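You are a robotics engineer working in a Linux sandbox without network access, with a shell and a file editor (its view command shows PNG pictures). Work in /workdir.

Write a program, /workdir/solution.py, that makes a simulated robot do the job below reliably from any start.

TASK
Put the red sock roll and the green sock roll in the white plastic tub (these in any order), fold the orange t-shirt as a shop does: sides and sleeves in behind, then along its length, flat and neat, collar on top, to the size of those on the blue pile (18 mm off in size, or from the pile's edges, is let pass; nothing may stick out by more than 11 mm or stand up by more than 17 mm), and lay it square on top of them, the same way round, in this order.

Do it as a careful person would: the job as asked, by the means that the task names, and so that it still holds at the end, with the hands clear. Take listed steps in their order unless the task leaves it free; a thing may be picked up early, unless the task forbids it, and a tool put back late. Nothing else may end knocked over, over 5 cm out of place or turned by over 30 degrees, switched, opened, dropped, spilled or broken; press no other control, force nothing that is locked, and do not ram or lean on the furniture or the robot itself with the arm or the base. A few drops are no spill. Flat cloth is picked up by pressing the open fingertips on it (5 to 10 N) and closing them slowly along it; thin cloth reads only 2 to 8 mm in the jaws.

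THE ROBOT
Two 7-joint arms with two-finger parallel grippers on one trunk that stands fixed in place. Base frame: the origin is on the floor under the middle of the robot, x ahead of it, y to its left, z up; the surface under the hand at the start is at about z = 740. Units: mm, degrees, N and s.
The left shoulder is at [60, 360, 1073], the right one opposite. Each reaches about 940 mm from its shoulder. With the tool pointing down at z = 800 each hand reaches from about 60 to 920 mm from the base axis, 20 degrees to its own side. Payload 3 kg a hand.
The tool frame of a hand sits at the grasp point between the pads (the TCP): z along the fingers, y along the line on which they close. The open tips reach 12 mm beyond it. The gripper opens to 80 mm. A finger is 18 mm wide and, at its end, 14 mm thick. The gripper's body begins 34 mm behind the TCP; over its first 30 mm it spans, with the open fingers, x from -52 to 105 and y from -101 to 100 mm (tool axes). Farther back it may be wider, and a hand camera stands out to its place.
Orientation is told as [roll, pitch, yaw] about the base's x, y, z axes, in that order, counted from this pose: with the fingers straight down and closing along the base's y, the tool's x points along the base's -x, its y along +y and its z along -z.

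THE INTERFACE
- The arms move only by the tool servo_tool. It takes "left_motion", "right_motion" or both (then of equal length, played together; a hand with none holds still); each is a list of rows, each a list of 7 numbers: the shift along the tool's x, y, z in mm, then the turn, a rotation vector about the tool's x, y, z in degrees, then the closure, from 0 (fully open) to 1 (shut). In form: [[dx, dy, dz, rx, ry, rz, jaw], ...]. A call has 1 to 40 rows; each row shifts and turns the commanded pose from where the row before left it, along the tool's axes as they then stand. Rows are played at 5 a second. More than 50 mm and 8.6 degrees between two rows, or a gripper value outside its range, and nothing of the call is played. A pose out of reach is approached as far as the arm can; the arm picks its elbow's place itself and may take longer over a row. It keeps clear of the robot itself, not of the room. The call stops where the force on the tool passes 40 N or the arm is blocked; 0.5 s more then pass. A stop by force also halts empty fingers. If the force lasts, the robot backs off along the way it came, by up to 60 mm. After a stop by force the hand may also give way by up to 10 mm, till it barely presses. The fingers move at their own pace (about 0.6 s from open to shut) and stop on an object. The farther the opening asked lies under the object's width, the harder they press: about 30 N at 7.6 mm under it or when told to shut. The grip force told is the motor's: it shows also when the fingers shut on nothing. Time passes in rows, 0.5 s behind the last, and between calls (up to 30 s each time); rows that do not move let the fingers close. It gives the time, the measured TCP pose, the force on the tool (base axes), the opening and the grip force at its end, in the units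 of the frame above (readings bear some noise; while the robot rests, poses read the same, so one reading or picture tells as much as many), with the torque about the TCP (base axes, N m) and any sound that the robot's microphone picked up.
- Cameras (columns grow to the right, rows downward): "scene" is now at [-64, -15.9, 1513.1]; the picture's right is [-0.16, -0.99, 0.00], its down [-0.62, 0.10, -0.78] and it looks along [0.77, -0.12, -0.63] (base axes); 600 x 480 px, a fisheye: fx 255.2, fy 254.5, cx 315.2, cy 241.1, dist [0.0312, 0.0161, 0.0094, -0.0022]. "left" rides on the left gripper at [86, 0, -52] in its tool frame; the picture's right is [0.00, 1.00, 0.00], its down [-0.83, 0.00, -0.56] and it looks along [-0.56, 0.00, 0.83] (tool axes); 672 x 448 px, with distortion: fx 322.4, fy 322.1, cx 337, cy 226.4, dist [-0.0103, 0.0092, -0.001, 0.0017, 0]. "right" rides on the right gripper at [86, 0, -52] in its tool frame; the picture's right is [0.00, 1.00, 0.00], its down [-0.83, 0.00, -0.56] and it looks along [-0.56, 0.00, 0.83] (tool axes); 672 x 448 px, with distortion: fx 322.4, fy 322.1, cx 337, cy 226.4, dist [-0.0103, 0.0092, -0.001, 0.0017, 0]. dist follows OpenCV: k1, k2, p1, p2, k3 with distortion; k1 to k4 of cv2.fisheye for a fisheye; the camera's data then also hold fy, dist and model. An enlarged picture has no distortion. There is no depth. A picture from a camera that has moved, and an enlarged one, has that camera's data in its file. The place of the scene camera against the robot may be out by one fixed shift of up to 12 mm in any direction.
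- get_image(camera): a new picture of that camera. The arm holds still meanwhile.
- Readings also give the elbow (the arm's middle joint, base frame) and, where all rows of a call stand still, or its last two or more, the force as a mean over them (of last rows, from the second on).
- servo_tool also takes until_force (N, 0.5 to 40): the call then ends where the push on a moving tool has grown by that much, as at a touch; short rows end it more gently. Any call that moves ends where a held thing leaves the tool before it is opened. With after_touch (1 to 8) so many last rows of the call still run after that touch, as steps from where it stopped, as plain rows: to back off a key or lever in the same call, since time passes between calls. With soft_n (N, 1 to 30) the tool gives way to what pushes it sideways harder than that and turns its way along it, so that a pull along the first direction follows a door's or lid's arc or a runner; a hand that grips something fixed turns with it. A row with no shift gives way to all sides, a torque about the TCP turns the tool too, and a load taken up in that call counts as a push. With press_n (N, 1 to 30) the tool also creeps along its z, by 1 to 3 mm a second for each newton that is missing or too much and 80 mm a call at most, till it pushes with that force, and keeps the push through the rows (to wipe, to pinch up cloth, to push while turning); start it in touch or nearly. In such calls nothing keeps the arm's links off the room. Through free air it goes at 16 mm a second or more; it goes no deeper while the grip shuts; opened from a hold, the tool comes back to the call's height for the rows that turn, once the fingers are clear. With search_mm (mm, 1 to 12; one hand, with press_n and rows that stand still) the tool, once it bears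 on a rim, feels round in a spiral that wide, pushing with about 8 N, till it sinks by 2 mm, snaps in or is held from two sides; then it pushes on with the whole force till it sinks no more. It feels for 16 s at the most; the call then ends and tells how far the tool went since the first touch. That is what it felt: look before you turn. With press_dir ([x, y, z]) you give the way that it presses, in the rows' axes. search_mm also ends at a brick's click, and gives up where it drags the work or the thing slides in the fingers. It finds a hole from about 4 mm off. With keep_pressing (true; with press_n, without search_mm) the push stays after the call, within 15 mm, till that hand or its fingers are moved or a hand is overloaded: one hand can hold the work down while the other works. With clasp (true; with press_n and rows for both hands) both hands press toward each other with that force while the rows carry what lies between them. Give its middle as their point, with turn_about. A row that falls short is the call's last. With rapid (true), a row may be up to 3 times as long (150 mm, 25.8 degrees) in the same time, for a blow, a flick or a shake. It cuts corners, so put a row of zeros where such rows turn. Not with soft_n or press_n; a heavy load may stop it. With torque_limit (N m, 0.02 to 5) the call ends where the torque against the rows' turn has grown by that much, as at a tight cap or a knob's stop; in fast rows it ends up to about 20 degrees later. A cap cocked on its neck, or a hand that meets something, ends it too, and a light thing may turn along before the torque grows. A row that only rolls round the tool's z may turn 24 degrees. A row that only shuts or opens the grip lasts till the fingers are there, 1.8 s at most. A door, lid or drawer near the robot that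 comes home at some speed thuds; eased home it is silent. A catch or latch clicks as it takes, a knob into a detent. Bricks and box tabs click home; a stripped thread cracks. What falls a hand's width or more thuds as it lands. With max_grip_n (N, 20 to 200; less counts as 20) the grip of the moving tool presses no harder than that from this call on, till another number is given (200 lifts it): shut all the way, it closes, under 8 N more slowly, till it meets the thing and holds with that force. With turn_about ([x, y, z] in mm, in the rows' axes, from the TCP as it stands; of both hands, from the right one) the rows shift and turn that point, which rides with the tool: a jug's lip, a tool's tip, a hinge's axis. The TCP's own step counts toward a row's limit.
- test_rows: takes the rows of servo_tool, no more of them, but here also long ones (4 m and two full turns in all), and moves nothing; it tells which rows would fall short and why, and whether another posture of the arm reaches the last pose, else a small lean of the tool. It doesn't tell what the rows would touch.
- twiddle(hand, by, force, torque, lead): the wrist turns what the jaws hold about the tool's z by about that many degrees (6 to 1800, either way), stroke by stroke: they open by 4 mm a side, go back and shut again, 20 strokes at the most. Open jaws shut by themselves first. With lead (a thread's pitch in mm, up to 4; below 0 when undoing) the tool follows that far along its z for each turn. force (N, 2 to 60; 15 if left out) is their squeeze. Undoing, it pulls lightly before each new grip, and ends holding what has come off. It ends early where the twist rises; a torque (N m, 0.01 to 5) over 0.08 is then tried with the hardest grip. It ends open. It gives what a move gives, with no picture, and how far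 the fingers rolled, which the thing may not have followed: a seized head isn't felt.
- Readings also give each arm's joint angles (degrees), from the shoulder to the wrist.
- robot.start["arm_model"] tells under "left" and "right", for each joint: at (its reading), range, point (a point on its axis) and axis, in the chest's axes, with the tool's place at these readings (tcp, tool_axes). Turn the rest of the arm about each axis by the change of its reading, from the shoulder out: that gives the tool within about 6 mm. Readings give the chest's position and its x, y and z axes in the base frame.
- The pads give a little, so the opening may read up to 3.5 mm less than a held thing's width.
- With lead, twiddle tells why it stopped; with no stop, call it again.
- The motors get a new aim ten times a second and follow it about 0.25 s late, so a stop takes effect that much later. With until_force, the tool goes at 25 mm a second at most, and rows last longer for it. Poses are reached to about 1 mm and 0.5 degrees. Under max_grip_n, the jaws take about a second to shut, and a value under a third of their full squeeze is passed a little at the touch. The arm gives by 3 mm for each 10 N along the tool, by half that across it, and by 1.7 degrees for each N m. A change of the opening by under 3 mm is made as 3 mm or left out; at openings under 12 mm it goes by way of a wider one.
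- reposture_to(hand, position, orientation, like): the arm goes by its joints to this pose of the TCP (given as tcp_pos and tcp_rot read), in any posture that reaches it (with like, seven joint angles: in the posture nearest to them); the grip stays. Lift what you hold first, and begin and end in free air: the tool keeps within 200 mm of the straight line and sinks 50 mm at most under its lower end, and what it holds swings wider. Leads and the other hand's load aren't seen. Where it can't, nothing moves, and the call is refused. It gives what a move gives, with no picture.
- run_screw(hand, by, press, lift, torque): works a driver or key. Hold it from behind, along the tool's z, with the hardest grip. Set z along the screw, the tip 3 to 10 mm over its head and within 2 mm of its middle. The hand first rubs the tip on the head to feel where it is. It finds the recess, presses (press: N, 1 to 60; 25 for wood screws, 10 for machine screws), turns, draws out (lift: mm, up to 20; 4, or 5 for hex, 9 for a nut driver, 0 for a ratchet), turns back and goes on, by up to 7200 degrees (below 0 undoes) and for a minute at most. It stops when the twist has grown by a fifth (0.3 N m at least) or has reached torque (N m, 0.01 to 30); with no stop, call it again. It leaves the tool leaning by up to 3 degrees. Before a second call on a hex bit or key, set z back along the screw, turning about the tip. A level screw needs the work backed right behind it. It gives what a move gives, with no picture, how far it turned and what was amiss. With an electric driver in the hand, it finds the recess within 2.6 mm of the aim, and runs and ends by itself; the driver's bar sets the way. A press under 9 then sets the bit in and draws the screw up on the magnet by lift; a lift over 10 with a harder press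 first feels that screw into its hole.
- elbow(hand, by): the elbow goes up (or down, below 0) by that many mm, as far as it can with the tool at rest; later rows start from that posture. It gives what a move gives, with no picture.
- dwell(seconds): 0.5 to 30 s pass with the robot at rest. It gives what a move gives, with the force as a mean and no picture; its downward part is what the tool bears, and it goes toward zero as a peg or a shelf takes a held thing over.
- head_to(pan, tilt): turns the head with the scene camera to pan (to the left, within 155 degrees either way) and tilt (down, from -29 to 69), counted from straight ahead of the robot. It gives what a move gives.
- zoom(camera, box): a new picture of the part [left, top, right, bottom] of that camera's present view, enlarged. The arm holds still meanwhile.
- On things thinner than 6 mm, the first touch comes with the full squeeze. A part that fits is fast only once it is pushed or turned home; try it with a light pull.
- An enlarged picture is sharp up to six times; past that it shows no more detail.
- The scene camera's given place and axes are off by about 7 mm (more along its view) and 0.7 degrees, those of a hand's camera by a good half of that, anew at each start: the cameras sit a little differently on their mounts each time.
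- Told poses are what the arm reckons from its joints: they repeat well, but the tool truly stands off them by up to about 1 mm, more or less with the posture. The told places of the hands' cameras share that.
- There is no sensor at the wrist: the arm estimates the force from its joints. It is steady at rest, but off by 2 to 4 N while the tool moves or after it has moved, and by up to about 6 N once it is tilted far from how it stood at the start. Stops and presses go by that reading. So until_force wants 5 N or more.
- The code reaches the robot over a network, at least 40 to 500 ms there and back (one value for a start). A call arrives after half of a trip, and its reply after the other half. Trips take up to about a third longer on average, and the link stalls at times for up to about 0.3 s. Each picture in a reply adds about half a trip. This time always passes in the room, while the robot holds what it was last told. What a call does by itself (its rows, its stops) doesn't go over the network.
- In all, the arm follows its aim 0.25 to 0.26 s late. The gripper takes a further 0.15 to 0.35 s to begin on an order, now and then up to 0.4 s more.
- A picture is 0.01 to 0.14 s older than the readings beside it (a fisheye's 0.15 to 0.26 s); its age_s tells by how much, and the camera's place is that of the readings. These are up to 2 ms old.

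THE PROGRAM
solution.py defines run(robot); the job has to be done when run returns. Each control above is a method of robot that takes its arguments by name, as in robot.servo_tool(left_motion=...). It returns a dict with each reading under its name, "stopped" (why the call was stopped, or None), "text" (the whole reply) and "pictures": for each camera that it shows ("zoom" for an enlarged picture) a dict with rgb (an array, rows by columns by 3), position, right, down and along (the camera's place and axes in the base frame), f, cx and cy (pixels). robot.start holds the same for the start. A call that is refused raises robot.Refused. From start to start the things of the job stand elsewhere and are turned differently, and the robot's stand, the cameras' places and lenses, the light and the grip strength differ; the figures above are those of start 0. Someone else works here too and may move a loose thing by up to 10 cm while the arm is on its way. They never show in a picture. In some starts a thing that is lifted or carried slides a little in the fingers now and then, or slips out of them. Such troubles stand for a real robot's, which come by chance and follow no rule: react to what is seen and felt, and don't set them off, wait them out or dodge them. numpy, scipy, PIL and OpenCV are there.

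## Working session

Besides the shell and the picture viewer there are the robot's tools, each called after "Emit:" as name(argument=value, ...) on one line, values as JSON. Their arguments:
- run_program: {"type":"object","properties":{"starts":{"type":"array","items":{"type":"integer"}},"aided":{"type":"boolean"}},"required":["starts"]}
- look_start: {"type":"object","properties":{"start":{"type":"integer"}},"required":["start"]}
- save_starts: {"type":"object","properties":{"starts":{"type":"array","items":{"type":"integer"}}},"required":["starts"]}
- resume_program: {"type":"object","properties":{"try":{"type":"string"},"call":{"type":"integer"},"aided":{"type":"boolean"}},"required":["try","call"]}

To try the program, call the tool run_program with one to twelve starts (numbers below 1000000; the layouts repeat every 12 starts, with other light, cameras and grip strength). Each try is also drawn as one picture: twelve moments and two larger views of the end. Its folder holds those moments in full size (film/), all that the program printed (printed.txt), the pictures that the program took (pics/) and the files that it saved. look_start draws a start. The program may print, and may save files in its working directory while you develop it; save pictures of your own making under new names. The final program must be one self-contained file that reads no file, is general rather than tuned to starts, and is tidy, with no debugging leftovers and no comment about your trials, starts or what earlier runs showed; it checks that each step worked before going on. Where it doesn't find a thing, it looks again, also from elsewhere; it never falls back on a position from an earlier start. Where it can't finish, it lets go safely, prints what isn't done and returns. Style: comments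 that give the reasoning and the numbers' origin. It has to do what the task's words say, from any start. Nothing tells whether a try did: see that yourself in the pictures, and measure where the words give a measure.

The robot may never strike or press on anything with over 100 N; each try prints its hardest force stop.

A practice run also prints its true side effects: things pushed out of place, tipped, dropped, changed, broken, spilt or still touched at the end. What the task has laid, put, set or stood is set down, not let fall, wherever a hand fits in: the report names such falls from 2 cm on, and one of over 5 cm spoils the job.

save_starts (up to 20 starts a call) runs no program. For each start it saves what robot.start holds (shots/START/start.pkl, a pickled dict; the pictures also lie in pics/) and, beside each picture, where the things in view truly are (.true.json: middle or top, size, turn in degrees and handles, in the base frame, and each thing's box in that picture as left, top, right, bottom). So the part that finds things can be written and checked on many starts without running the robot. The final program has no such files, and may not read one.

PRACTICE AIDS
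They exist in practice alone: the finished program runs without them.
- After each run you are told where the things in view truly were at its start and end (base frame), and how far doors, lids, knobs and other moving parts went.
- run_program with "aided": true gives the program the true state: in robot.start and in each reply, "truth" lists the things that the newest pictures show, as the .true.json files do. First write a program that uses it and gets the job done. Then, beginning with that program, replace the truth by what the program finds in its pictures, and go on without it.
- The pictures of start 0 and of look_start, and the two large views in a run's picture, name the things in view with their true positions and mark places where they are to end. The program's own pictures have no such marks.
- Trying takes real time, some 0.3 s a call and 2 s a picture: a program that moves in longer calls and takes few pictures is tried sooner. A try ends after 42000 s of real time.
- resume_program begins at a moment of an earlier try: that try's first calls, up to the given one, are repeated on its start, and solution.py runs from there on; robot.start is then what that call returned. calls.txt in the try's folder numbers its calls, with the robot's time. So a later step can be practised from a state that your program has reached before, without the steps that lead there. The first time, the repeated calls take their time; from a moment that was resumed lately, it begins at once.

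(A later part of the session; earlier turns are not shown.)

Emit:
run_program(starts=[0,1,2,3,4,5,6,7,8,9,10,11], aided=true)

```text
start 0: the program ran to its end; ended at 310 s after 121 calls; force stops 8, the hardest at 40 N; side effects: none; picture: runs/012_start0/film.png
truly, at the start (base frame, mm): red sock roll middle [627.0, -194.0, 762.0], turned -79.0 degrees; tub top [941.0, -318.0, 744.0], turned -84.0 degrees; green sock roll middle [760.0, -197.0, 762.0], turned -99.0 degrees; orange t-shirt middle [735.0, 362.0, 769.0], its own corners (two of the hem, then the upper outer ends) [[723.0, 277.0, 746.0], [768.0, 355.0, 758.0], [633.0, 356.0, 745.0], [806.0, 336.0, 745.0]], the middle of its top edge [659.0, 440.0, 747.0], 19% lying open; folded blue t-shirt middle [698.0, -389.0, 771.0], turned -75.0 degrees; grey laundry basket middle [733.0, 370.0, 770.0], turned -99.0 degrees; folded blue t-shirt middle [705.0, -393.0, 750.0], turned -77.0 degrees
truly, at the end (base frame, mm): red sock roll middle [627.0, -194.0, 762.0], turned -79.0 degrees; green sock roll middle [760.0, -197.0, 762.0], turned -99.0 degrees; orange t-shirt middle [676.0, 94.0, 767.0], its own corners (two of the hem, then the upper outer ends) [[726.0, 0.0, 747.0], [714.0, 131.0, 780.0], [653.0, -56.0, 742.0], [761.0, -15.0, 741.0]], the middle of its top edge [643.0, 64.0, 742.0], 21% lying open; folded blue t-shirt middle [698.0, -389.0, 771.0], turned -75.0 degrees; folded blue t-shirt middle [705.0, -393.0, 750.0], turned -77.0 degrees; white plastic tub middle [941.0, -318.0, 762.0], turned -84.0 degrees

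start 1: the program ran to its end; ended at 311 s after 123 calls; force stops 8, the hardest at 40 N; side effects: none; picture: runs/012_start1/film.png
truly, at the start (base frame, mm): red sock roll middle [669.0, -173.0, 762.0], turned -75.0 degrees; tub top [917.0, -275.0, 744.0], turned -90.0 degrees; green sock roll middle [767.0, -191.0, 762.0], turned -98.0 degrees; orange t-shirt middle [742.0, 318.0, 769.0], its own corners (two of the hem, then the upper outer ends) [[737.0, 233.0, 746.0], [774.0, 314.0, 758.0], [641.0, 304.0, 745.0], [814.0, 297.0, 745.0]], the middle of its top edge [660.0, 390.0, 747.0], 19% lying open; folded blue t-shirt middle [685.0, -374.0, 771.0], turned -83.0 degrees; grey laundry basket middle [739.0, 326.0, 770.0], turned -94.0 degrees; folded blue t-shirt middle [692.0, -378.0, 750.0], turned -86.0 degrees
truly, at the end (base frame, mm): red sock roll middle [669.0, -173.0, 762.0], turned -75.0 degrees; green sock roll middle [767.0, -191.0, 762.0], turned -98.0 degrees; orange t-shirt middle [677.0, 71.0, 761.0], its own corners (two of the hem, then the upper outer ends) [[690.0, -22.0, 742.0], [719.0, 100.0, 767.0], [651.0, -75.0, 746.0], [788.0, -13.0, 741.0]], the middle of its top edge [635.0, 26.0, 754.0], 23% lying open; folded blue t-shirt middle [685.0, -374.0, 771.0], turned -83.0 degrees; folded blue t-shirt middle [692.0, -378.0, 750.0], turned -86.0 degrees; white plastic tub middle [917.0, -275.0, 762.0], turned -90.0 degrees

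start 2: the program ran to its end; ended at 328 s after 125 calls; force stops 12, the hardest at 49 N; side effects: none; picture: runs/012_start2/film.png
truly, at the start (base frame, mm): red sock roll middle [624.0, -332.0, 762.0], turned -104.0 degrees; tub top [936.0, -455.0, 744.0], turned -86.0 degrees; green sock roll middle [750.0, -349.0, 762.0], turned -94.0 degrees; orange t-shirt middle [712.0, 191.0, 769.0], its own corners (two of the hem, then the upper outer ends) [[716.0, 105.0, 746.0], [744.0, 190.0, 758.0], [613.0, 165.0, 745.0], [785.0, 178.0, 745.0]], the middle of its top edge [622.0, 253.0, 747.0], 19% lying open; grey laundry basket middle [708.0, 198.0, 770.0], turned -88.0 degrees; folded blue t-shirt middle [683.0, -526.0, 771.0], turned -97.0 degrees; folded blue t-shirt middle [689.0, -532.0, 750.0], turned -100.0 degrees
truly, at the end (base frame, mm): red sock roll middle [624.0, -332.0, 762.0], turned -104.0 degrees; green sock roll middle [750.0, -349.0, 762.0], turned -94.0 degrees; orange t-shirt middle [682.0, -49.0, 761.0], its own corners (two of the hem, then the upper outer ends) [[726.0, -146.0, 750.0], [721.0, -13.0, 763.0], [669.0, -195.0, 747.0], [766.0, -154.0, 741.0]], the middle of its top edge [622.0, -80.0, 742.0], 24% lying open; folded blue t-shirt middle [683.0, -526.0, 771.0], turned -97.0 degrees; folded blue t-shirt middle [689.0, -532.0, 750.0], turned -100.0 degrees; white plastic tub middle [936.0, -455.0, 762.0], turned -86.0 degrees

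start 3: the program ran to its end; ended at 303 s after 117 calls; force stops 4, the hardest at 40 N; side effects: none; picture: runs/012_start3/film.png
truly, at the start (base frame, mm): red sock roll middle [621.0, -221.0, 762.0], turned -62.0 degrees; tub top [927.0, -335.0, 744.0], turned -83.0 degrees; green sock roll middle [744.0, -229.0, 762.0], turned -93.0 degrees; orange t-shirt middle [711.0, 285.0, 769.0], its own corners (two of the hem, then the upper outer ends) [[713.0, 199.0, 746.0], [744.0, 283.0, 758.0], [612.0, 262.0, 745.0], [785.0, 270.0, 745.0]], the middle of its top edge [624.0, 350.0, 747.0], 19% lying open; grey laundry basket middle [708.0, 292.0, 770.0], turned -90.0 degrees; folded blue t-shirt middle [693.0, -427.0, 771.0], turned -89.0 degrees; folded blue t-shirt middle [699.0, -432.0, 750.0], turned -92.0 degrees
truly, at the end (base frame, mm): red sock roll middle [621.0, -221.0, 762.0], turned -62.0 degrees; tub top [927.0, -335.0, 744.0], turned -83.0 degrees; green sock roll middle [744.0, -229.0, 762.0], turned -93.0 degrees; orange t-shirt middle [679.0, 42.0, 761.0], its own corners (two of the hem, then the upper outer ends) [[724.0, -52.0, 753.0], [721.0, 83.0, 767.0], [664.0, -104.0, 749.0], [732.0, -75.0, 746.0]], the middle of its top edge [621.0, 9.0, 743.0], 24% lying open; folded blue t-shirt middle [693.0, -427.0, 771.0], turned -89.0 degrees; folded blue t-shirt middle [699.0, -432.0, 750.0], turned -92.0 degrees; white plastic tub middle [927.0, -335.0, 762.0], turned -83.0 degrees

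start 4: the program ran to its end; ended at 304 s after 119 calls; force stops 3, the hardest at 45 N; side effects: none; picture: runs/012_start4/film.png
truly, at the start (base frame, mm): red sock roll middle [613.0, -292.0, 762.0], turned -109.0 degrees; tub top [947.0, -403.0, 744.0], turned -96.0 degrees; green sock roll middle [747.0, -297.0, 762.0], turned -94.0 degrees; orange t-shirt middle [723.0, 261.0, 769.0], its own corners (two of the hem, then the upper outer ends) [[707.0, 177.0, 746.0], [755.0, 253.0, 758.0], [621.0, 259.0, 745.0], [792.0, 232.0, 745.0]], the middle of its top edge [650.0, 342.0, 747.0], 19% lying open; folded blue t-shirt middle [678.0, -482.0, 771.0], turned -95.0 degrees; folded blue t-shirt middle [684.0, -488.0, 750.0], turned -98.0 degrees; grey laundry basket middle [721.0, 269.0, 770.0], turned -101.0 degrees
truly, at the end (base frame, mm): red sock roll middle [613.0, -292.0, 762.0], turned -109.0 degrees; tub top [947.0, -403.0, 744.0], turned -96.0 degrees; green sock roll middle [747.0, -297.0, 762.0], turned -94.0 degrees; orange t-shirt middle [679.0, 2.0, 760.0], its own corners (two of the hem, then the upper outer ends) [[728.0, -89.0, 754.0], [721.0, 37.0, 759.0], [637.0, -154.0, 746.0], [766.0, -104.0, 745.0]], the middle of its top edge [618.0, -43.0, 748.0], 26% lying open; folded blue t-shirt middle [678.0, -482.0, 771.0], turned -95.0 degrees; folded blue t-shirt middle [684.0, -488.0, 750.0], turned -98.0 degrees; white plastic tub middle [947.0, -403.0, 762.0], turned -96.0 degrees

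start 5: the program ran to its end; ended at 300 s after 121 calls; force stops 8, the hardest at 51 N; side effects: none; picture: runs/012_start5/film.png
truly, at the start (base frame, mm): red sock roll middle [625.0, -230.0, 762.0], turned -109.0 degrees; tub top [920.0, -368.0, 744.0], turned -102.0 degrees; green sock roll middle [771.0, -240.0, 762.0], turned -78.0 degrees; orange t-shirt middle [737.0, 255.0, 769.0], its own corners (two of the hem, then the upper outer ends) [[726.0, 170.0, 746.0], [769.0, 248.0, 758.0], [635.0, 247.0, 745.0], [807.0, 229.0, 745.0]], the middle of its top edge [660.0, 332.0, 747.0], 19% lying open; grey laundry basket middle [734.0, 263.0, 770.0], turned -98.0 degrees; folded blue t-shirt middle [683.0, -414.0, 771.0], turned -87.0 degrees; folded blue t-shirt middle [690.0, -419.0, 750.0], turned -90.0 degrees
truly, at the end (base frame, mm): red sock roll middle [625.0, -230.0, 762.0], turned -109.0 degrees; tub top [920.0, -368.0, 744.0], turned -102.0 degrees; green sock roll middle [771.0, -240.0, 762.0], turned -78.0 degrees; orange t-shirt middle [681.0, -7.0, 762.0], its own corners (two of the hem, then the upper outer ends) [[711.0, -103.0, 746.0], [724.0, 31.0, 764.0], [663.0, -148.0, 745.0], [779.0, -91.0, 741.0]], the middle of its top edge [640.0, -34.0, 754.0], 22% lying open; folded blue t-shirt middle [683.0, -414.0, 771.0], turned -87.0 degrees; folded blue t-shirt middle [690.0, -419.0, 750.0], turned -90.0 degrees; white plastic tub middle [920.0, -368.0, 762.0], turned -102.0 degrees

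start 6: the program ran to its end; ended at 330 s after 124 calls; force stops 10, the hardest at 41 N; side effects: none; picture: runs/012_start6/film.png
truly, at the start (base frame, mm): red sock roll middle [637.0, -39.0, 762.0], turned -91.0 degrees; tub top [935.0, -177.0, 744.0], turned -83.0 degrees; green sock roll middle [760.0, -32.0, 762.0], turned -113.0 degrees; orange t-shirt middle [716.0, 459.0, 769.0], its own corners (two of the hem, then the upper outer ends) [[712.0, 373.0, 746.0], [749.0, 455.0, 758.0], [615.0, 442.0, 745.0], [788.0, 439.0, 745.0]], the middle of its top edge [633.0, 529.0, 747.0], 19% lying open; folded blue t-shirt middle [699.0, -215.0, 771.0], turned -89.0 degrees; folded blue t-shirt middle [705.0, -220.0, 750.0], turned -91.0 degrees; grey laundry basket middle [713.0, 466.0, 770.0], turned -93.0 degrees
truly, at the end (base frame, mm): red sock roll middle [637.0, -39.0, 762.0], turned -91.0 degrees; green sock roll middle [760.0, -32.0, 762.0], turned -113.0 degrees; orange t-shirt middle [678.0, 206.0, 765.0], its own corners (two of the hem, then the upper outer ends) [[709.0, 109.0, 742.0], [715.0, 243.0, 776.0], [666.0, 72.0, 747.0], [763.0, 109.0, 741.0]], the middle of its top edge [655.0, 191.0, 751.0], 21% lying open; folded blue t-shirt middle [699.0, -215.0, 771.0], turned -89.0 degrees; folded blue t-shirt middle [705.0, -220.0, 750.0], turned -91.0 degrees; white plastic tub middle [935.0, -177.0, 762.0], turned -83.0 degrees

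start 7: the program ran to its end; ended at 311 s after 128 calls; force stops 12, the hardest at 41 N; side effects: none; picture: runs/012_start7/film.png
truly, at the start (base frame, mm): red sock roll middle [656.0, -175.0, 762.0], turned -72.0 degrees; tub top [940.0, -283.0, 744.0], turned -90.0 degrees; green sock roll middle [746.0, -181.0, 762.0], turned -96.0 degrees; orange t-shirt middle [736.0, 309.0, 769.0], its own corners (two of the hem, then the upper outer ends) [[728.0, 224.0, 746.0], [769.0, 304.0, 758.0], [635.0, 298.0, 745.0], [808.0, 286.0, 745.0]], the middle of its top edge [657.0, 384.0, 747.0], 19% lying open; grey laundry basket middle [734.0, 317.0, 770.0], turned -96.0 degrees; folded blue t-shirt middle [698.0, -394.0, 771.0], turned -82.0 degrees; folded blue t-shirt middle [705.0, -399.0, 750.0], turned -85.0 degrees
truly, at the end (base frame, mm): red sock roll middle [656.0, -175.0, 762.0], turned -72.0 degrees; tub top [940.0, -283.0, 744.0], turned -90.0 degrees; green sock roll middle [746.0, -181.0, 762.0], turned -96.0 degrees; orange t-shirt middle [680.0, 54.0, 763.0], its own corners (two of the hem, then the upper outer ends) [[734.0, -43.0, 751.0], [712.0, 80.0, 771.0], [669.0, -87.0, 744.0], [738.0, -65.0, 745.0]], the middle of its top edge [637.0, 16.0, 756.0], 23% lying open; folded blue t-shirt middle [698.0, -394.0, 771.0], turned -82.0 degrees; folded blue t-shirt middle [705.0, -399.0, 750.0], turned -85.0 degrees; white plastic tub middle [940.0, -283.0, 762.0], turned -90.0 degrees

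start 8: the program ran to its end; ended at 290 s after 122 calls; force stops 8, the hardest at 40 N; side effects: none; picture: runs/012_start8/film.png
truly, at the start (base frame, mm): red sock roll middle [635.0, -121.0, 762.0], turned -111.0 degrees; tub top [943.0, -264.0, 744.0], turned -96.0 degrees; green sock roll middle [737.0, -150.0, 762.0], turned -106.0 degrees; orange t-shirt middle [738.0, 391.0, 769.0], its own corners (two of the hem, then the upper outer ends) [[744.0, 305.0, 746.0], [771.0, 391.0, 758.0], [640.0, 363.0, 745.0], [813.0, 379.0, 745.0]], the middle of its top edge [648.0, 452.0, 747.0], 19% lying open; folded blue t-shirt middle [699.0, -315.0, 771.0], turned -89.0 degrees; folded blue t-shirt middle [705.0, -320.0, 750.0], turned -91.0 degrees; grey laundry basket middle [735.0, 398.0, 770.0], turned -87.0 degrees
truly, at the end (base frame, mm): red sock roll middle [635.0, -121.0, 762.0], turned -111.0 degrees; tub top [943.0, -264.0, 744.0], turned -96.0 degrees; green sock roll middle [737.0, -150.0, 762.0], turned -106.0 degrees; orange t-shirt middle [678.0, 146.0, 761.0], its own corners (two of the hem, then the upper outer ends) [[713.0, 50.0, 745.0], [716.0, 178.0, 759.0], [666.0, 1.0, 746.0], [779.0, 65.0, 741.0]], the middle of its top edge [639.0, 99.0, 753.0], 24% lying open; folded blue t-shirt middle [699.0, -315.0, 771.0], turned -89.0 degrees; folded blue t-shirt middle [705.0, -320.0, 750.0], turned -91.0 degrees; white plastic tub middle [943.0, -264.0, 762.0], turned -96.0 degrees

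start 9: the program ran to its end; ended at 329 s after 133 calls; force stops 9, the hardest at 40 N; side effects: none; picture: runs/012_start9/film.png
truly, at the start (base frame, mm): red sock roll middle [640.0, -228.0, 762.0], turned -105.0 degrees; tub top [937.0, -328.0, 744.0], turned -93.0 degrees; green sock roll middle [754.0, -268.0, 762.0], turned -98.0 degrees; orange t-shirt middle [724.0, 301.0, 769.0], its own corners (two of the hem, then the upper outer ends) [[732.0, 216.0, 746.0], [756.0, 302.0, 758.0], [626.0, 271.0, 745.0], [798.0, 292.0, 745.0]], the middle of its top edge [631.0, 360.0, 747.0], 19% lying open; grey laundry basket middle [720.0, 309.0, 770.0], turned -85.0 degrees; folded blue t-shirt middle [698.0, -431.0, 771.0], turned -88.0 degrees; folded blue t-shirt middle [705.0, -437.0, 750.0], turned -90.0 degrees
truly, at the end (base frame, mm): red sock roll middle [640.0, -228.0, 762.0], turned -105.0 degrees; tub top [937.0, -328.0, 744.0], turned -93.0 degrees; green sock roll middle [754.0, -268.0, 762.0], turned -98.0 degrees; orange t-shirt middle [679.0, 43.0, 763.0], its own corners (two of the hem, then the upper outer ends) [[713.0, -53.0, 745.0], [722.0, 83.0, 768.0], [659.0, -97.0, 748.0], [752.0, -70.0, 741.0]], the middle of its top edge [651.0, 0.0, 760.0], 23% lying open; folded blue t-shirt middle [698.0, -431.0, 771.0], turned -88.0 degrees; folded blue t-shirt middle [705.0, -437.0, 750.0], turned -90.0 degrees; white plastic tub middle [937.0, -328.0, 762.0], turned -93.0 degrees

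start 10: the program ran to its end; ended at 375 s after 169 calls; force stops 6, the hardest at 46 N; side effects: none; picture: runs/012_start10/film.png
truly, at the start (base frame, mm): red sock roll middle [655.0, -141.0, 762.0], turned -112.0 degrees; tub top [909.0, -249.0, 744.0], turned -92.0 degrees; green sock roll middle [777.0, -132.0, 762.0], turned -106.0 degrees; orange t-shirt middle [724.0, 407.0, 769.0], its own corners (two of the hem, then the upper outer ends) [[737.0, 322.0, 746.0], [756.0, 410.0, 758.0], [628.0, 370.0, 745.0], [799.0, 402.0, 745.0]], the middle of its top edge [628.0, 458.0, 747.0], 19% lying open; grey laundry basket middle [719.0, 414.0, 770.0], turned -81.0 degrees
truly, at the end (base frame, mm): red sock roll middle [655.0, -141.0, 762.0], turned -112.0 degrees; tub top [909.0, -249.0, 744.0], turned -92.0 degrees; green sock roll middle [777.0, -132.0, 762.0], turned -106.0 degrees; orange t-shirt middle [678.0, 142.0, 764.0], its own corners (two of the hem, then the upper outer ends) [[728.0, 45.0, 747.0], [719.0, 181.0, 772.0], [659.0, 0.0, 744.0], [754.0, 37.0, 741.0]], the middle of its top edge [644.0, 104.0, 743.0], 23% lying open; folded blue t-shirt middle [677.0, -334.0, 771.0], turned -90.0 degrees; folded blue t-shirt middle [683.0, -340.0, 750.0], turned -93.0 degrees; white plastic tub middle [909.0, -249.0, 762.0], turned -92.0 degrees

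start 11: the program ran to its end; ended at 336 s after 121 calls; force stops 8, the hardest at 40 N; side effects: none; picture: runs/012_start11/film.png
truly, at the start (base frame, mm): red sock roll middle [615.0, -332.0, 762.0], turned -116.0 degrees; tub top [941.0, -440.0, 744.0], turned -83.0 degrees; green sock roll middle [757.0, -322.0, 762.0], turned -107.0 degrees; orange t-shirt middle [723.0, 219.0, 769.0], its own corners (two of the hem, then the upper outer ends) [[718.0, 133.0, 746.0], [755.0, 215.0, 758.0], [622.0, 203.0, 745.0], [795.0, 199.0, 745.0]], the middle of its top edge [640.0, 290.0, 747.0], 19% lying open; grey laundry basket middle [720.0, 227.0, 770.0], turned -94.0 degrees; folded blue t-shirt middle [681.0, -510.0, 771.0], turned -89.0 degrees; folded blue t-shirt middle [688.0, -515.0, 750.0], turned -91.0 degrees
truly, at the end (base frame, mm): red sock roll middle [615.0, -332.0, 762.0], turned -116.0 degrees; green sock roll middle [757.0, -322.0, 762.0], turned -107.0 degrees; orange t-shirt middle [677.0, -29.0, 761.0], its own corners (two of the hem, then the upper outer ends) [[718.0, -123.0, 760.0], [712.0, 4.0, 759.0], [655.0, -182.0, 746.0], [763.0, -121.0, 741.0]], the middle of its top edge [628.0, -75.0, 753.0], 24% lying open; folded blue t-shirt middle [681.0, -510.0, 771.0], turned -89.0 degrees; folded blue t-shirt middle [688.0, -515.0, 750.0], turned -91.0 degrees; white plastic tub middle [941.0, -440.0, 762.0], turned -83.0 degrees
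```

```bash
cd /workdir; ls; ls src; wc -l src/*.py; grep -hE "STROKE|ARMS|TROUBLE" runs/012_start*/log.txt | cut -c1-200
```

```text
__pycache__
build.sh
colstat.py
dev.py
ed.py
fake.py
kin.py
layouts.py
mkstate.py
mont.py
pics
planview.py
pv9.py
runs
shots
show.py
solution.py
src
src_v1
src_v2
src_v3
src_v4
stage.py
start0
t1.py
t_e.py
t_edges.py
t_face.py
t_face2.py
t_fake7.py
t_find.py
t_fit.py
t_hang.py
t_reach.py
t_tub.py
t_wood.py
view
a_head.py
b_arms.py
base0.py
c_vision.py
d_cell.py
e_socks.py
f_outline.py
g_cloth.py
h_open.py
i_fold.py
spy.py
starts.py
state.py
x1.py
x2.py
x3.py
x4.py
x5.py
x6.py
x7.py
x8.py
x9.py
   70 src/a_head.py
  164 src/b_arms.py
  117 src/base0.py
  233 src/c_vision.py
  124 src/d_cell.py
  106 src/e_socks.py
  126 src/f_outline.py
  101 src/g_cloth.py
  189 src/h_open.py
  122 src/i_fold.py
   63 src/spy.py
    1 src/starts.py
    3 src/state.py
   16 src/x1.py
   19 src/x2.py
   36 src/x3.py
   58 src/x4.py
   32 src/x5.py
   43 src/x6.py
   45 src/x7.py
   47 src/x8.py
   74 src/x9.py
 1789 total
STROKE push A stops 0 goal [1049.7  349.1] 0 got [1054.   334.5] 0
STROKE pull A stops 0 goal [734.3 369.1] -9 got [738.5 357.5] -9
STROKE push B stops 6 goal [1049.7  349.1] 0 got [1040.3  326.8] -1
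STROKE pull A stops 0 goal [734.3 369.1] -9 got [737.2 353.1] -9
STROKE push C stops 0 goal [1049.7  349.1] 0 got [1052.   317.6] -1
STROKE pull A stops 0 goal [734.3 369.1] -9 got [737.9 351.3] -9
STROKE push D stops 0 goal [1049.7  349.1] 0 got [1048.   338.2] 0
STROKE pull A stops 0 goal [734.3 369.1] -9 got [739.5 360.7] -9
STROKE push F stops 1 goal [1049.7  349.1] 0 got [1051.7  328.5] 0
STROKE pull A stops 0 goal [734.3 369.1] -9 got [738.4 354.9] -9
STROKE push G stops 2 goal [1049.7  349.1] 0 got [1052.5  321. ] 0
ARMS grip True
ARMS turn True
ARMS lay True
STROKE push B stops 4 goal [1049.3  305.4] 0 got [1049.5  312. ] 0
STROKE pull A stops 0 goal [738.5 325.4] -4 got [743.8 318.3] -4
STROKE push C stops 2 goal [1049.3  305.4] 0 got [1049.5  300. ] 0
STROKE pull A stops 0 goal [738.5 325.4] -4 got [742.4 313.4] -4
STROKE push D stops 0 goal [1049.3  305.4] 0 got [1044.2  309. ] 0
STROKE pull A stops 0 goal [738.5 325.4] -4 got [743.2 318.6] -4
STROKE push F stops 1 goal [1049.3  305.4] 0 got [1049.5  297. ] 0
STROKE pull A stops 0 goal [738.5 325.4] -4 got [743.2 314.4] -4
STROKE push G stops 1 goal [1049.3  305.4] 0 got [1049.5  297. ] 0
STROKE pull A stops 0 goal [738.5 325.4] -4 got [743.3 311.1] -4
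STROKE push A stops 0 goal [1049.3  305.4] 0 got [1050.2  297.8] 0
ARMS grip True
ARMS turn True
ARMS lay True
STROKE push F stops 0 goal [1049.6  394.3] 0 got [1054.1  445.6] 2
STROKE pull A stops 0 goal [719.5 414.3] 9 got [723.9 424.8] 8
STROKE push G stops 1 goal [1049.6  394.3] 0 got [1053.1  452.7] 3
STROKE pull A stops 0 goal [719.5 414.3] 9 got [723.7 424.1] 9
STROKE push A stops 0 goal [1049.6  394.3] 0 got [1052.4  455.4] 4
STROKE pull A stops 0 goal [719.5 414.3] 9 got [723.7 424.5] 9
STROKE push B stops 4 goal [1049.6  394.3] 0 got [1053.7  454.1] 4
STROKE pull A stops 0 goal [719.5 414.3] 9 got [723.1 424.1] 8
STROKE push C stops 0 goal [1049.6  394.3] 0 got [1058.5  456.4] 2
STROKE pull A stops 0 goal [719.5 414.3] 9 got [723.5 420.9] 8
STROKE push D stops 1 goal [1049.6  394.3] 0 got [1048.1  421.7] 0
ARMS grip True
ARMS turn True
ARMS lay True
STROKE push G stops 3 goal [1049.8  240. ] 0 got [1051.3  208.9] -1
STROKE pull A stops 0 goal [720.2 226.7] -4 got [725.4 219.1] -4
STROKE push A stops 0 goal [1049.8  240. ] 0 got [1050.4  199.4] -1
STROKE pull A stops 0 goal [720.2 226.7] -4 got [724.  211.2] -4
STROKE push B stops 3 goal [1049.8  240. ] 0 got [1051.4  193.1] -1
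STROKE pull A stops 0 goal [720.2 226.7] -4 got [723.2 211.1] -4
STROKE push C stops 2 goal [1049.8  240. ] 0 got [1050.3  196.5] -1
STROKE pull A stops 0 goal [720.2 226.7] -4 got [724.1 215. ] -4
STROKE push D stops 0 goal [1049.8  240. ] 0 got [1047.   220.7] -1
STROKE pull A stops 0 goal [720.2 226.7] -4 got [725.2 220.7] -4
STROKE push F stops 0 goal [1049.8  240. ] 0 got [1051.1  198.8] -1
ARMS grip True
ARMS turn True
ARMS lay True
STROKE push C stops 0 goal [1049.6  240. ] 0 got [1053.2  205.5] 0
STROKE pull A stops 0 goal [708.6 197.9] 2 got [713.7 198.6] 3
STROKE push D stops 0 goal [1049.6  240. ] 0 got [1048.   221.2] 0
STROKE pull A stops 0 goal [708.6 197.9] 2 got [714.6 207.1] 2
STROKE push F stops 2 goal [1049.6  240. ] 0 got [1052.5  215.2] 0
STROKE pull A stops 0 goal [708.6 197.9] 2 got [714.  203.1] 2
STROKE push G stops 5 goal [1049.6  240. ] 0 got [1051.8  206.2] 0
STROKE pull A stops 0 goal [708.6 197.9] 2 got [713.6 197.4] 2
STROKE push A stops 2 goal [1049.6  240. ] 0 got [1052.5  202.5] 0
STROKE pull A stops 0 goal [708.6 197.9] 2 got [713.6 196.5] 3
STROKE push B stops 3 goal [1049.6  240. ] 0 got [1051.8  200.2] 0
ARMS grip True
ARMS turn True
ARMS lay True
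STROKE push D stops 0 goal [1049.8  272.4] 0 got [1046.5  285. ] 0
STROKE pull A stops 0 goal [707.7 292.4] 1 got [712.7 287.4] 1
STROKE push F stops 1 goal [1049.8  272.4] 0 got [1051.8  289.5] 0
STROKE pull A stops 0 goal [707.7 292.4] 1 got [713.3 288.1] 1
STROKE push G stops 2 goal [1049.8  272.4] 0 got [1051.8  293.4] 0
STROKE pull A stops 0 goal [707.7 292.4] 1 got [712.4 292.3] 1
STROKE push A stops 0 goal [1049.8  272.4] 0 got [1051.8  301.5] 0
STROKE pull A stops 0 goal [707.7 292.4] 1 got [713.5 294.2] 1
STROKE push B stops 1 goal [1049.8  272.4] 0 got [1051.8  301.5] 0
STROKE pull A stops 0 goal [707.7 292.4] 1 got [712.4 294.4] 1
STROKE push C stops 0 goal [1049.8  272.4] 0 got [1051.   301.5] 0
ARMS grip True
ARMS turn True
ARMS lay True
STROKE push F stops 1 goal [1049.5  248.7] 0 got [1050.1  218.4] -1
STROKE pull A stops 0 goal [720.6 268.7] -11 got [721.6 248.7] -11
STROKE push G stops 1 goal [1049.5  248.7] 0 got [1050.8  213.7] -1
STROKE pull A stops 0 goal [720.6 268.7] -11 got [721.9 244.1] -11
STROKE push A stops 1 goal [1049.5  248.7] 0 got [1050.2  207.1] -2
STROKE pull A stops 0 goal [720.6 268.7] -11 got [720.3 244.1] -11
STROKE push B stops 1 goal [1049.5  248.7] 0 got [1050.8  208.7] -1
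STROKE pull A stops 0 goal [720.6 268.7] -11 got [722.2 244.9] -11
STROKE push C stops 0 goal [1049.5  248.7] 0 got [1050.3  206.4] -2
STROKE pull A stops 0 goal [720.6 268.7] -11 got [721.1 243.6] -11
STROKE push D stops 0 goal [1049.5  248.7] 0 got [1043.5  230.2] 0
ARMS grip True
ARMS turn True
ARMS lay True
STROKE push G stops 2 goal [1050.   243.9] 0 got [1050.2  234.8] 0
STROKE pull A stops 0 goal [733.9 263.9] -8 got [736.8 248.9] -8
STROKE push A stops 2 goal [1050.   243.9] 0 got [1051.   217.5] 0
STROKE pull A stops 0 goal [733.9 263.9] -8 got [734.6 242.2] -8
STROKE push B stops 2 goal [1050.   243.9] 0 got [1051.   214.5] 0
STROKE pull A stops 0 goal [733.9 263.9] -8 got [734.6 239.6] -8
STROKE push C stops 0 goal [1050.   243.9] 0 got [1049.5  207.8] 0
STROKE pull A stops 0 goal [733.9 263.9] -8 got [732.7 234.6] -8
STROKE push D stops 0 goal [1050.   243.9] 0 got [1045.8  230.2] 0
STROKE pull A stops 0 goal [733.9 263.9] -8 got [736.  246.9] -7
STROKE push F stops 2 goal [1050.   243.9] 0 got [1048.8  220.5] 0
ARMS grip True
ARMS turn True
ARMS lay True
STROKE push A stops 1 goal [1049.4  446.2] 0 got [1049.5  453.8] 0
STROKE pull A stops 0 goal [713.1 466.2] -3 got [718.5 467.1] -3
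STROKE push B stops 6 goal [1049.4  446.2] 0 got [1036.8  456. ] 0
STROKE pull A stops 0 goal [713.1 466.2] -3 got [717.9 465.4] -3
STROKE push C stops 1 goal [1049.4  446.2] 0 got [1050.2  450. ] 0
STROKE pull A stops 0 goal [713.1 466.2] -3 got [717.9 465.8] -3
STROKE push D stops 0 goal [1049.4  446.2] 0 got [1045.8  456.7] 0
STROKE pull A stops 0 goal [713.1 466.2] -3 got [719.1 465.9] -3
STROKE push F stops 1 goal [1049.4  446.2] 0 got [1050.2  448.5] 0
STROKE pull A stops 0 goal [713.1 466.2] -3 got [719.3 463.4] -3
STROKE push G stops 3 goal [1049.4  446.2] 0 got [1050.2  450.7] 0
ARMS grip True
ARMS turn True
ARMS lay True
STROKE push B stops 6 goal [1050.   297.4] 0 got [1040.7  297.4] -1
STROKE pull A stops 0 goal [732.8 317.4] -6 got [735.7 307.2] -6
STROKE push C stops 0 goal [1050.   297.4] 0 got [1049.5  287.2] 0
STROKE pull A stops 0 goal [732.8 317.4] -6 got [734.5 300.9] -6
STROKE push D stops 1 goal [1050.   297.4] 0 got [1045.   294.8] 0
STROKE pull A stops 0 goal [732.8 317.4] -6 got [735.4 308.8] -6
STROKE push F stops 1 goal [1050.   297.4] 0 got [1049.5  284.2] 0
STROKE pull A stops 0 goal [732.8 317.4] -6 got [735.9 301.6] -6
STROKE push G stops 6 goal [1050.   297.4] 0 got [1039.   282.8] 0
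STROKE pull A stops 0 goal [732.8 317.4] -6 got [734.1 301.3] -6
STROKE push A stops 1 goal [1050.   297.4] 0 got [1048.8  282. ] 0
ARMS grip True
ARMS turn True
ARMS lay True
STROKE push C stops 0 goal [1049.9  379.4] 0 got [1051.   416.2] 0
STROKE pull A stops 0 goal [734.8 399.4] 3 got [739.6 407.3] 3
STROKE push D stops 1 goal [1049.9  379.4] 0 got [1045.8  402.8] 0
STROKE pull A stops 0 goal [734.8 399.4] 3 got [739.2 401.4] 3
STROKE push F stops 0 goal [1049.9  379.4] 0 got [1050.2  416.2] 0
STROKE pull A stops 0 goal [734.8 399.4] 3 got [739.9 409.1] 2
STROKE push G stops 3 goal [1049.9  379.4] 0 got [1050.   421.7] 0
STROKE pull A stops 0 goal [734.8 399.4] 3 got [738.5 411.8] 3
STROKE push A stops 0 goal [1049.9  379.4] 0 got [1050.9  421.2] 1
STROKE pull A stops 0 goal [734.8 399.4] 3 got [739.3 410.3] 3
STROKE push B stops 5 goal [1049.9  379.4] 0 got [1050.2  423. ] 0
ARMS grip True
ARMS turn True
ARMS lay True
STROKE push D stops 0 goal [1049.   287.5] 0 got [1044.2  312. ] 0
STROKE pull A stops 0 goal [719.3 307.5] 5 got [724.8 304.1] 5
STROKE push F stops 0 goal [1049.   287.5] 0 got [1049.8  338.9] 2
STROKE pull A stops 0 goal [719.3 307.5] 5 got [724.8 307.3] 5
STROKE push G stops 6 goal [1049.   287.5] 0 got [821.5 315.3] 4
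STROKE pull A stops 0 goal [719.3 307.5] 5 got [724.  310.3] 5
STROKE push A stops 0 goal [1049.   287.5] 0 got [1051.4  333.7] 1
STROKE pull A stops 0 goal [719.3 307.5] 5 got [724.4 313.7] 5
STROKE push B stops 2 goal [1049.   287.5] 0 got [1052.7  334.6] 2
STROKE pull A stops 0 goal [719.3 307.5] 5 got [724.2 315.2] 5
STROKE push C stops 1 goal [1049.   287.5] 0 got [1051.8  349.6] 2
ARMS grip True
ARMS turn True
ARMS lay True
```

```bash
cd /workdir; cat src/a_head.py src/b_arms.py
```

```text
"""Put two sock rolls in the tub, fold the orange t-shirt and lay it on the blue pile."""
import cv2
import numpy as np
from scipy.ndimage import binary_fill_holes, map_coordinates
from scipy.optimize import least_squares
from scipy.spatial.transform import Rotation

HANDS = ("left", "right")
OTHER = {"left": "right", "right": "left"}
SIDE = {"left": 1.0, "right": -1.0}           # sign of the arm's side along the base's y

TABLE = 740.0                                 # height of the top, from the robot's description
TIPS = 12.0                                   # the finger tips reach this far beyond the TCP
SHUT = 0.0                                    # jaw openings are given in mm throughout
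OPEN = 80.0


class Trouble(Exception):
    """A step did not work and there is no safe way to go on with it."""


class Lost(Exception):
    """The shirt is out of reach for good."""


def unit(v):
    v = np.asarray(v, float)
    return v / (np.linalg.norm(v) + 1e-9)


def heading(degrees):
    return np.array([np.cos(np.radians(degrees)), np.sin(np.radians(degrees))])


def bearing(v):
    return float(np.degrees(np.arctan2(v[1], v[0])))


def across(v):
    """The flat vector a quarter turn to the left of v."""
    return np.array([-v[1], v[0]], float)


def wrap(degrees, period=360.0):
    return (degrees + period / 2) % period - period / 2


class Box:
    """An upright box on the table: middle, bearing of its length, length, width, top height."""

    def __init__(self, middle, turn, length, width, top):
        self.middle, self.turn = np.asarray(middle, float), turn
        self.length, self.width, self.top = length, width, top

    def moved(self, middle, turn):
        return Box(middle, turn, self.length, self.width, self.top)

    def local(self, points):
        d = np.asarray(points, float)[..., :2] - self.middle
        return d @ heading(self.turn), d @ across(heading(self.turn))

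    def gap(self, points):
        """Flat distance of points from the box, below zero inside it."""
        a, b = self.local(points)
        a, b = np.abs(a) - self.length / 2, np.abs(b) - self.width / 2
        return np.hypot(np.maximum(a, 0), np.maximum(b, 0)) + np.minimum(np.maximum(a, b), 0)

    def corners(self):
        a, b = heading(self.turn) * self.length / 2, across(heading(self.turn)) * self.width / 2
        return self.middle + np.array([a + b, a - b, -a - b, -a + b])


# ---------------------------------------------------------------- arms
# A pose is [x, y, z, yaw, lean x, lean y, opening]. The place is that between the finger tips.
# The fingers point down, are turned by yaw about the vertical, and their tips are then swung by
# the lean (degrees) toward that flat direction. Unlike a rotation matrix this keeps count of
# which way round the wrist is wound. The camera is on the side opposite to heading(yaw).

DOWN = np.diag([-1.0, 1.0, -1.0])             # tool axes with the fingers down and yaw 0
ROW_SHIFT, ROW_TURN = 47.0, 8.3               # just under the limits of a row, 50 mm and 8.6 degrees
# From the arm model: the wrist centre lies 219 mm behind the tips and 88 mm to the side, and is
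# 719 mm from the shoulder with the elbow straight. The margin keeps the elbow a little bent.
WRIST_BACK, WRIST_ASIDE, WRIST_REACH = 219.0, 88.0, 706.0


def shoulder(hand):
    return np.array([60.0, 360.0 * SIDE[hand], 1073.0])


def pose(xy, z, yaw=0.0, opening=OPEN, lean=(0.0, 0.0)):
    return np.array([xy[0], xy[1], z, yaw, lean[0], lean[1], opening], float)


def changed(p, xy=None, z=None, yaw=None, opening=None, lean=None):
    """A copy of pose p with the named parts replaced."""
    return pose(p[:2] if xy is None else xy, p[2] if z is None else z, p[3] if yaw is None else yaw,
                p[6] if opening is None else opening, p[4:6] if lean is None else lean)


def swing(lean):
    return Rotation.from_rotvec([lean[1], -lean[0], 0.0], degrees=True).as_matrix()


def tool_axes(p):
    return swing(p[4:6]) @ Rotation.from_euler("z", p[3], degrees=True).as_matrix() @ DOWN


def tcp(p):
    return p[:3] - TIPS * tool_axes(p)[:, 2]


def wrist_distance(hand, p):
    along = tool_axes(p)[:, 2]
    out = p[:3] - WRIST_BACK * along - shoulder(hand)
    return np.linalg.norm(out - WRIST_ASIDE * unit(out - (out @ along) * along))


def reachable(hand, p):
    """Pose p, leaned away from the shoulder as the arm's length needs, with the gripper's body off the table."""
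    away = unit(p[:2] - shoulder(hand)[:2])
    for extra in range(71):
        q = changed(p, lean=p[4:6] + extra * away)
        if wrist_distance(hand, q) <= WRIST_REACH:
            return changed(q, z=q[2] + max(0.0, TABLE + 4 - body_points(q)[:, 2].min()))
    raise Trouble("the %s hand cannot reach %s" % (hand, np.round(p[:3])))


def yaw_fits(hand, xy, yaw):
    """The last joint turns 209 degrees one way and 119 the other, counted from the arm's plane."""
    turn = (yaw - bearing(np.asarray(xy) - shoulder(hand)[:2])) * SIDE[hand]
    return -197.0 < turn < 107.0


# The underside of the gripper's body and of its camera, in the tool's axes.
BODY = np.array([(x, y, -34.0) for x in (-34, 0, 34) for y in np.linspace(-101, 101, 9)]
                + [(-52, y, -50.0) for y in (-40, 0, 40)]
                + [(x, y, -34.0) for x in (65, 85, 105) for y in (-25, 0, 25)])


def body_points(p):
    return tcp(p) + BODY @ tool_axes(p).T


def clearance(p, boxes):
    """Least distance of the hand, but for its tips, from the table and from the boxes on it."""
    fingers = [(x, s * (p[6] / 2 + d), z) for x in (-10, 10) for s in (-1, 1) for d, z in ((16, 0.0), (32, -22.0))]
    points = tcp(p) + np.vstack([BODY, fingers]) @ tool_axes(p).T
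    least = points[:, 2].min() - TABLE
    for box in boxes:
        least = min(least, np.maximum(box.gap(points), points[:, 2] - box.top).min())
    return least


class Arms:
    """Moves both hands through poses given in the base frame."""

    def __init__(self, robot):
        self.robot = robot
        self.now = robot.start
        self.yaw = {h: 0.0 for h in HANDS}
        self.opening = {h: min(self.width(h), OPEN) for h in HANDS}

    def width(self, hand):
        return self.now[hand + "_width"]

    def force(self, hand):
        return np.array(self.now[hand + "_ft_force"], float)

    def holds(self, hand):
        """Cloth reads 2 to 8 mm in shut jaws, empty ones read 0."""
        return self.opening[hand] == SHUT and self.width(hand) > 0.8

    def at(self, hand):
        """The measured pose, with the opening last asked for."""
        axes = Rotation.from_euler("xyz", self.now[hand + "_tcp_rot"], degrees=True).as_matrix() @ DOWN
        lean = unit(axes[:2, 2]) * np.degrees(np.arccos(np.clip(-axes[2, 2], -1, 1)))
        yaw = bearing((swing(lean).T @ axes @ DOWN)[:2, 0])
        yaw = self.yaw[hand] + wrap(yaw - self.yaw[hand])
        return np.array([*(self.now[hand + "_tcp_pos"] + TIPS * axes[:, 2]), yaw, *lean, self.opening[hand]])

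    def _rows(self, hand, poses):
        rows, last = [], self.at(hand)
        for p in poses:
            axes = tool_axes(last)
            turn = Rotation.from_matrix(axes.T @ tool_axes(p)).as_rotvec(degrees=True)
            rows.append([float(v) for v in (*(axes.T @ (tcp(p) - tcp(last))), *turn, np.clip(1 - p[6] / OPEN, 0, 1))])
            last = p
        return rows

    def _leg(self, begin, end, rows, speed):
        """Equal steps for all hands from one set of poses to the next, each within a row's limits."""
        for hand in begin:
            rows = max(rows, int(np.ceil(np.linalg.norm(end[hand][:3] - begin[hand][:3]) / speed)))
        while True:
            steps = {}
            for hand in begin:
                line = [begin[hand] + (end[hand] - begin[hand]) * k / rows for k in range(rows + 1)]
                steps[hand] = [line[0]] + [reachable(hand, p) for p in line[1:]]
            turn = max(np.degrees(Rotation.from_matrix(tool_axes(p).T @ tool_axes(q)).magnitude())
                       for s in steps.values() for p, q in zip(s, s[1:]))
            wound = max(abs(end[h][3] - begin[h][3]) / rows for h in begin)
            if max(turn, wound) <= ROW_TURN or rows > 60:
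                return {hand: s[1:] for hand, s in steps.items()}
            rows += 1

    def go(self, *legs, **options):
        """Play legs, each {hand: pose} with an optional "speed" (mm a row) or least number of "rows".

        A hand that a leg does not name stays where it is. Returns False if a call was cut short.
        """
        hands = [h for h in HANDS if any(h in leg for leg in legs)]
        path = {h: [] for h in hands}
        last = {h: self.at(h) for h in hands}
        for leg in legs:
            end = {h: leg.get(h, last[h]) for h in hands}
            steps = self._leg(last, end, leg.get("rows", 1), leg.get("speed", ROW_SHIFT))
            for hand in hands:
                path[hand] += steps[hand]
                last[hand] = steps[hand][-1]
        for k in range(0, len(path[hands[0]]), 40):
            part = {h: path[h][k:k + 40] for h in hands}
            self.now = self.robot.servo_tool(**{h + "_motion": self._rows(h, part[h]) for h in hands}, **options)
            off = {h: np.linalg.norm([tcp(p) - self.now[h + "_tcp_pos"] for p in part[h]], axis=1) for h in hands}
            cut = bool(self.now["stopped"]) or "out of reach" in self.now["text"]
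            reached = int(np.argmin(sum(off.values()))) if cut else -1
            for hand in hands:
                self.yaw[hand], self.opening[hand] = part[hand][reached][3], round(part[hand][reached][6], 3)
            if cut:
                return False
        return True

    def must(self, *legs, **options):
        if not self.go(*legs, **options):
            raise Trouble("a move was cut short: %s" % (self.now["stopped"] or "out of reach"))
```

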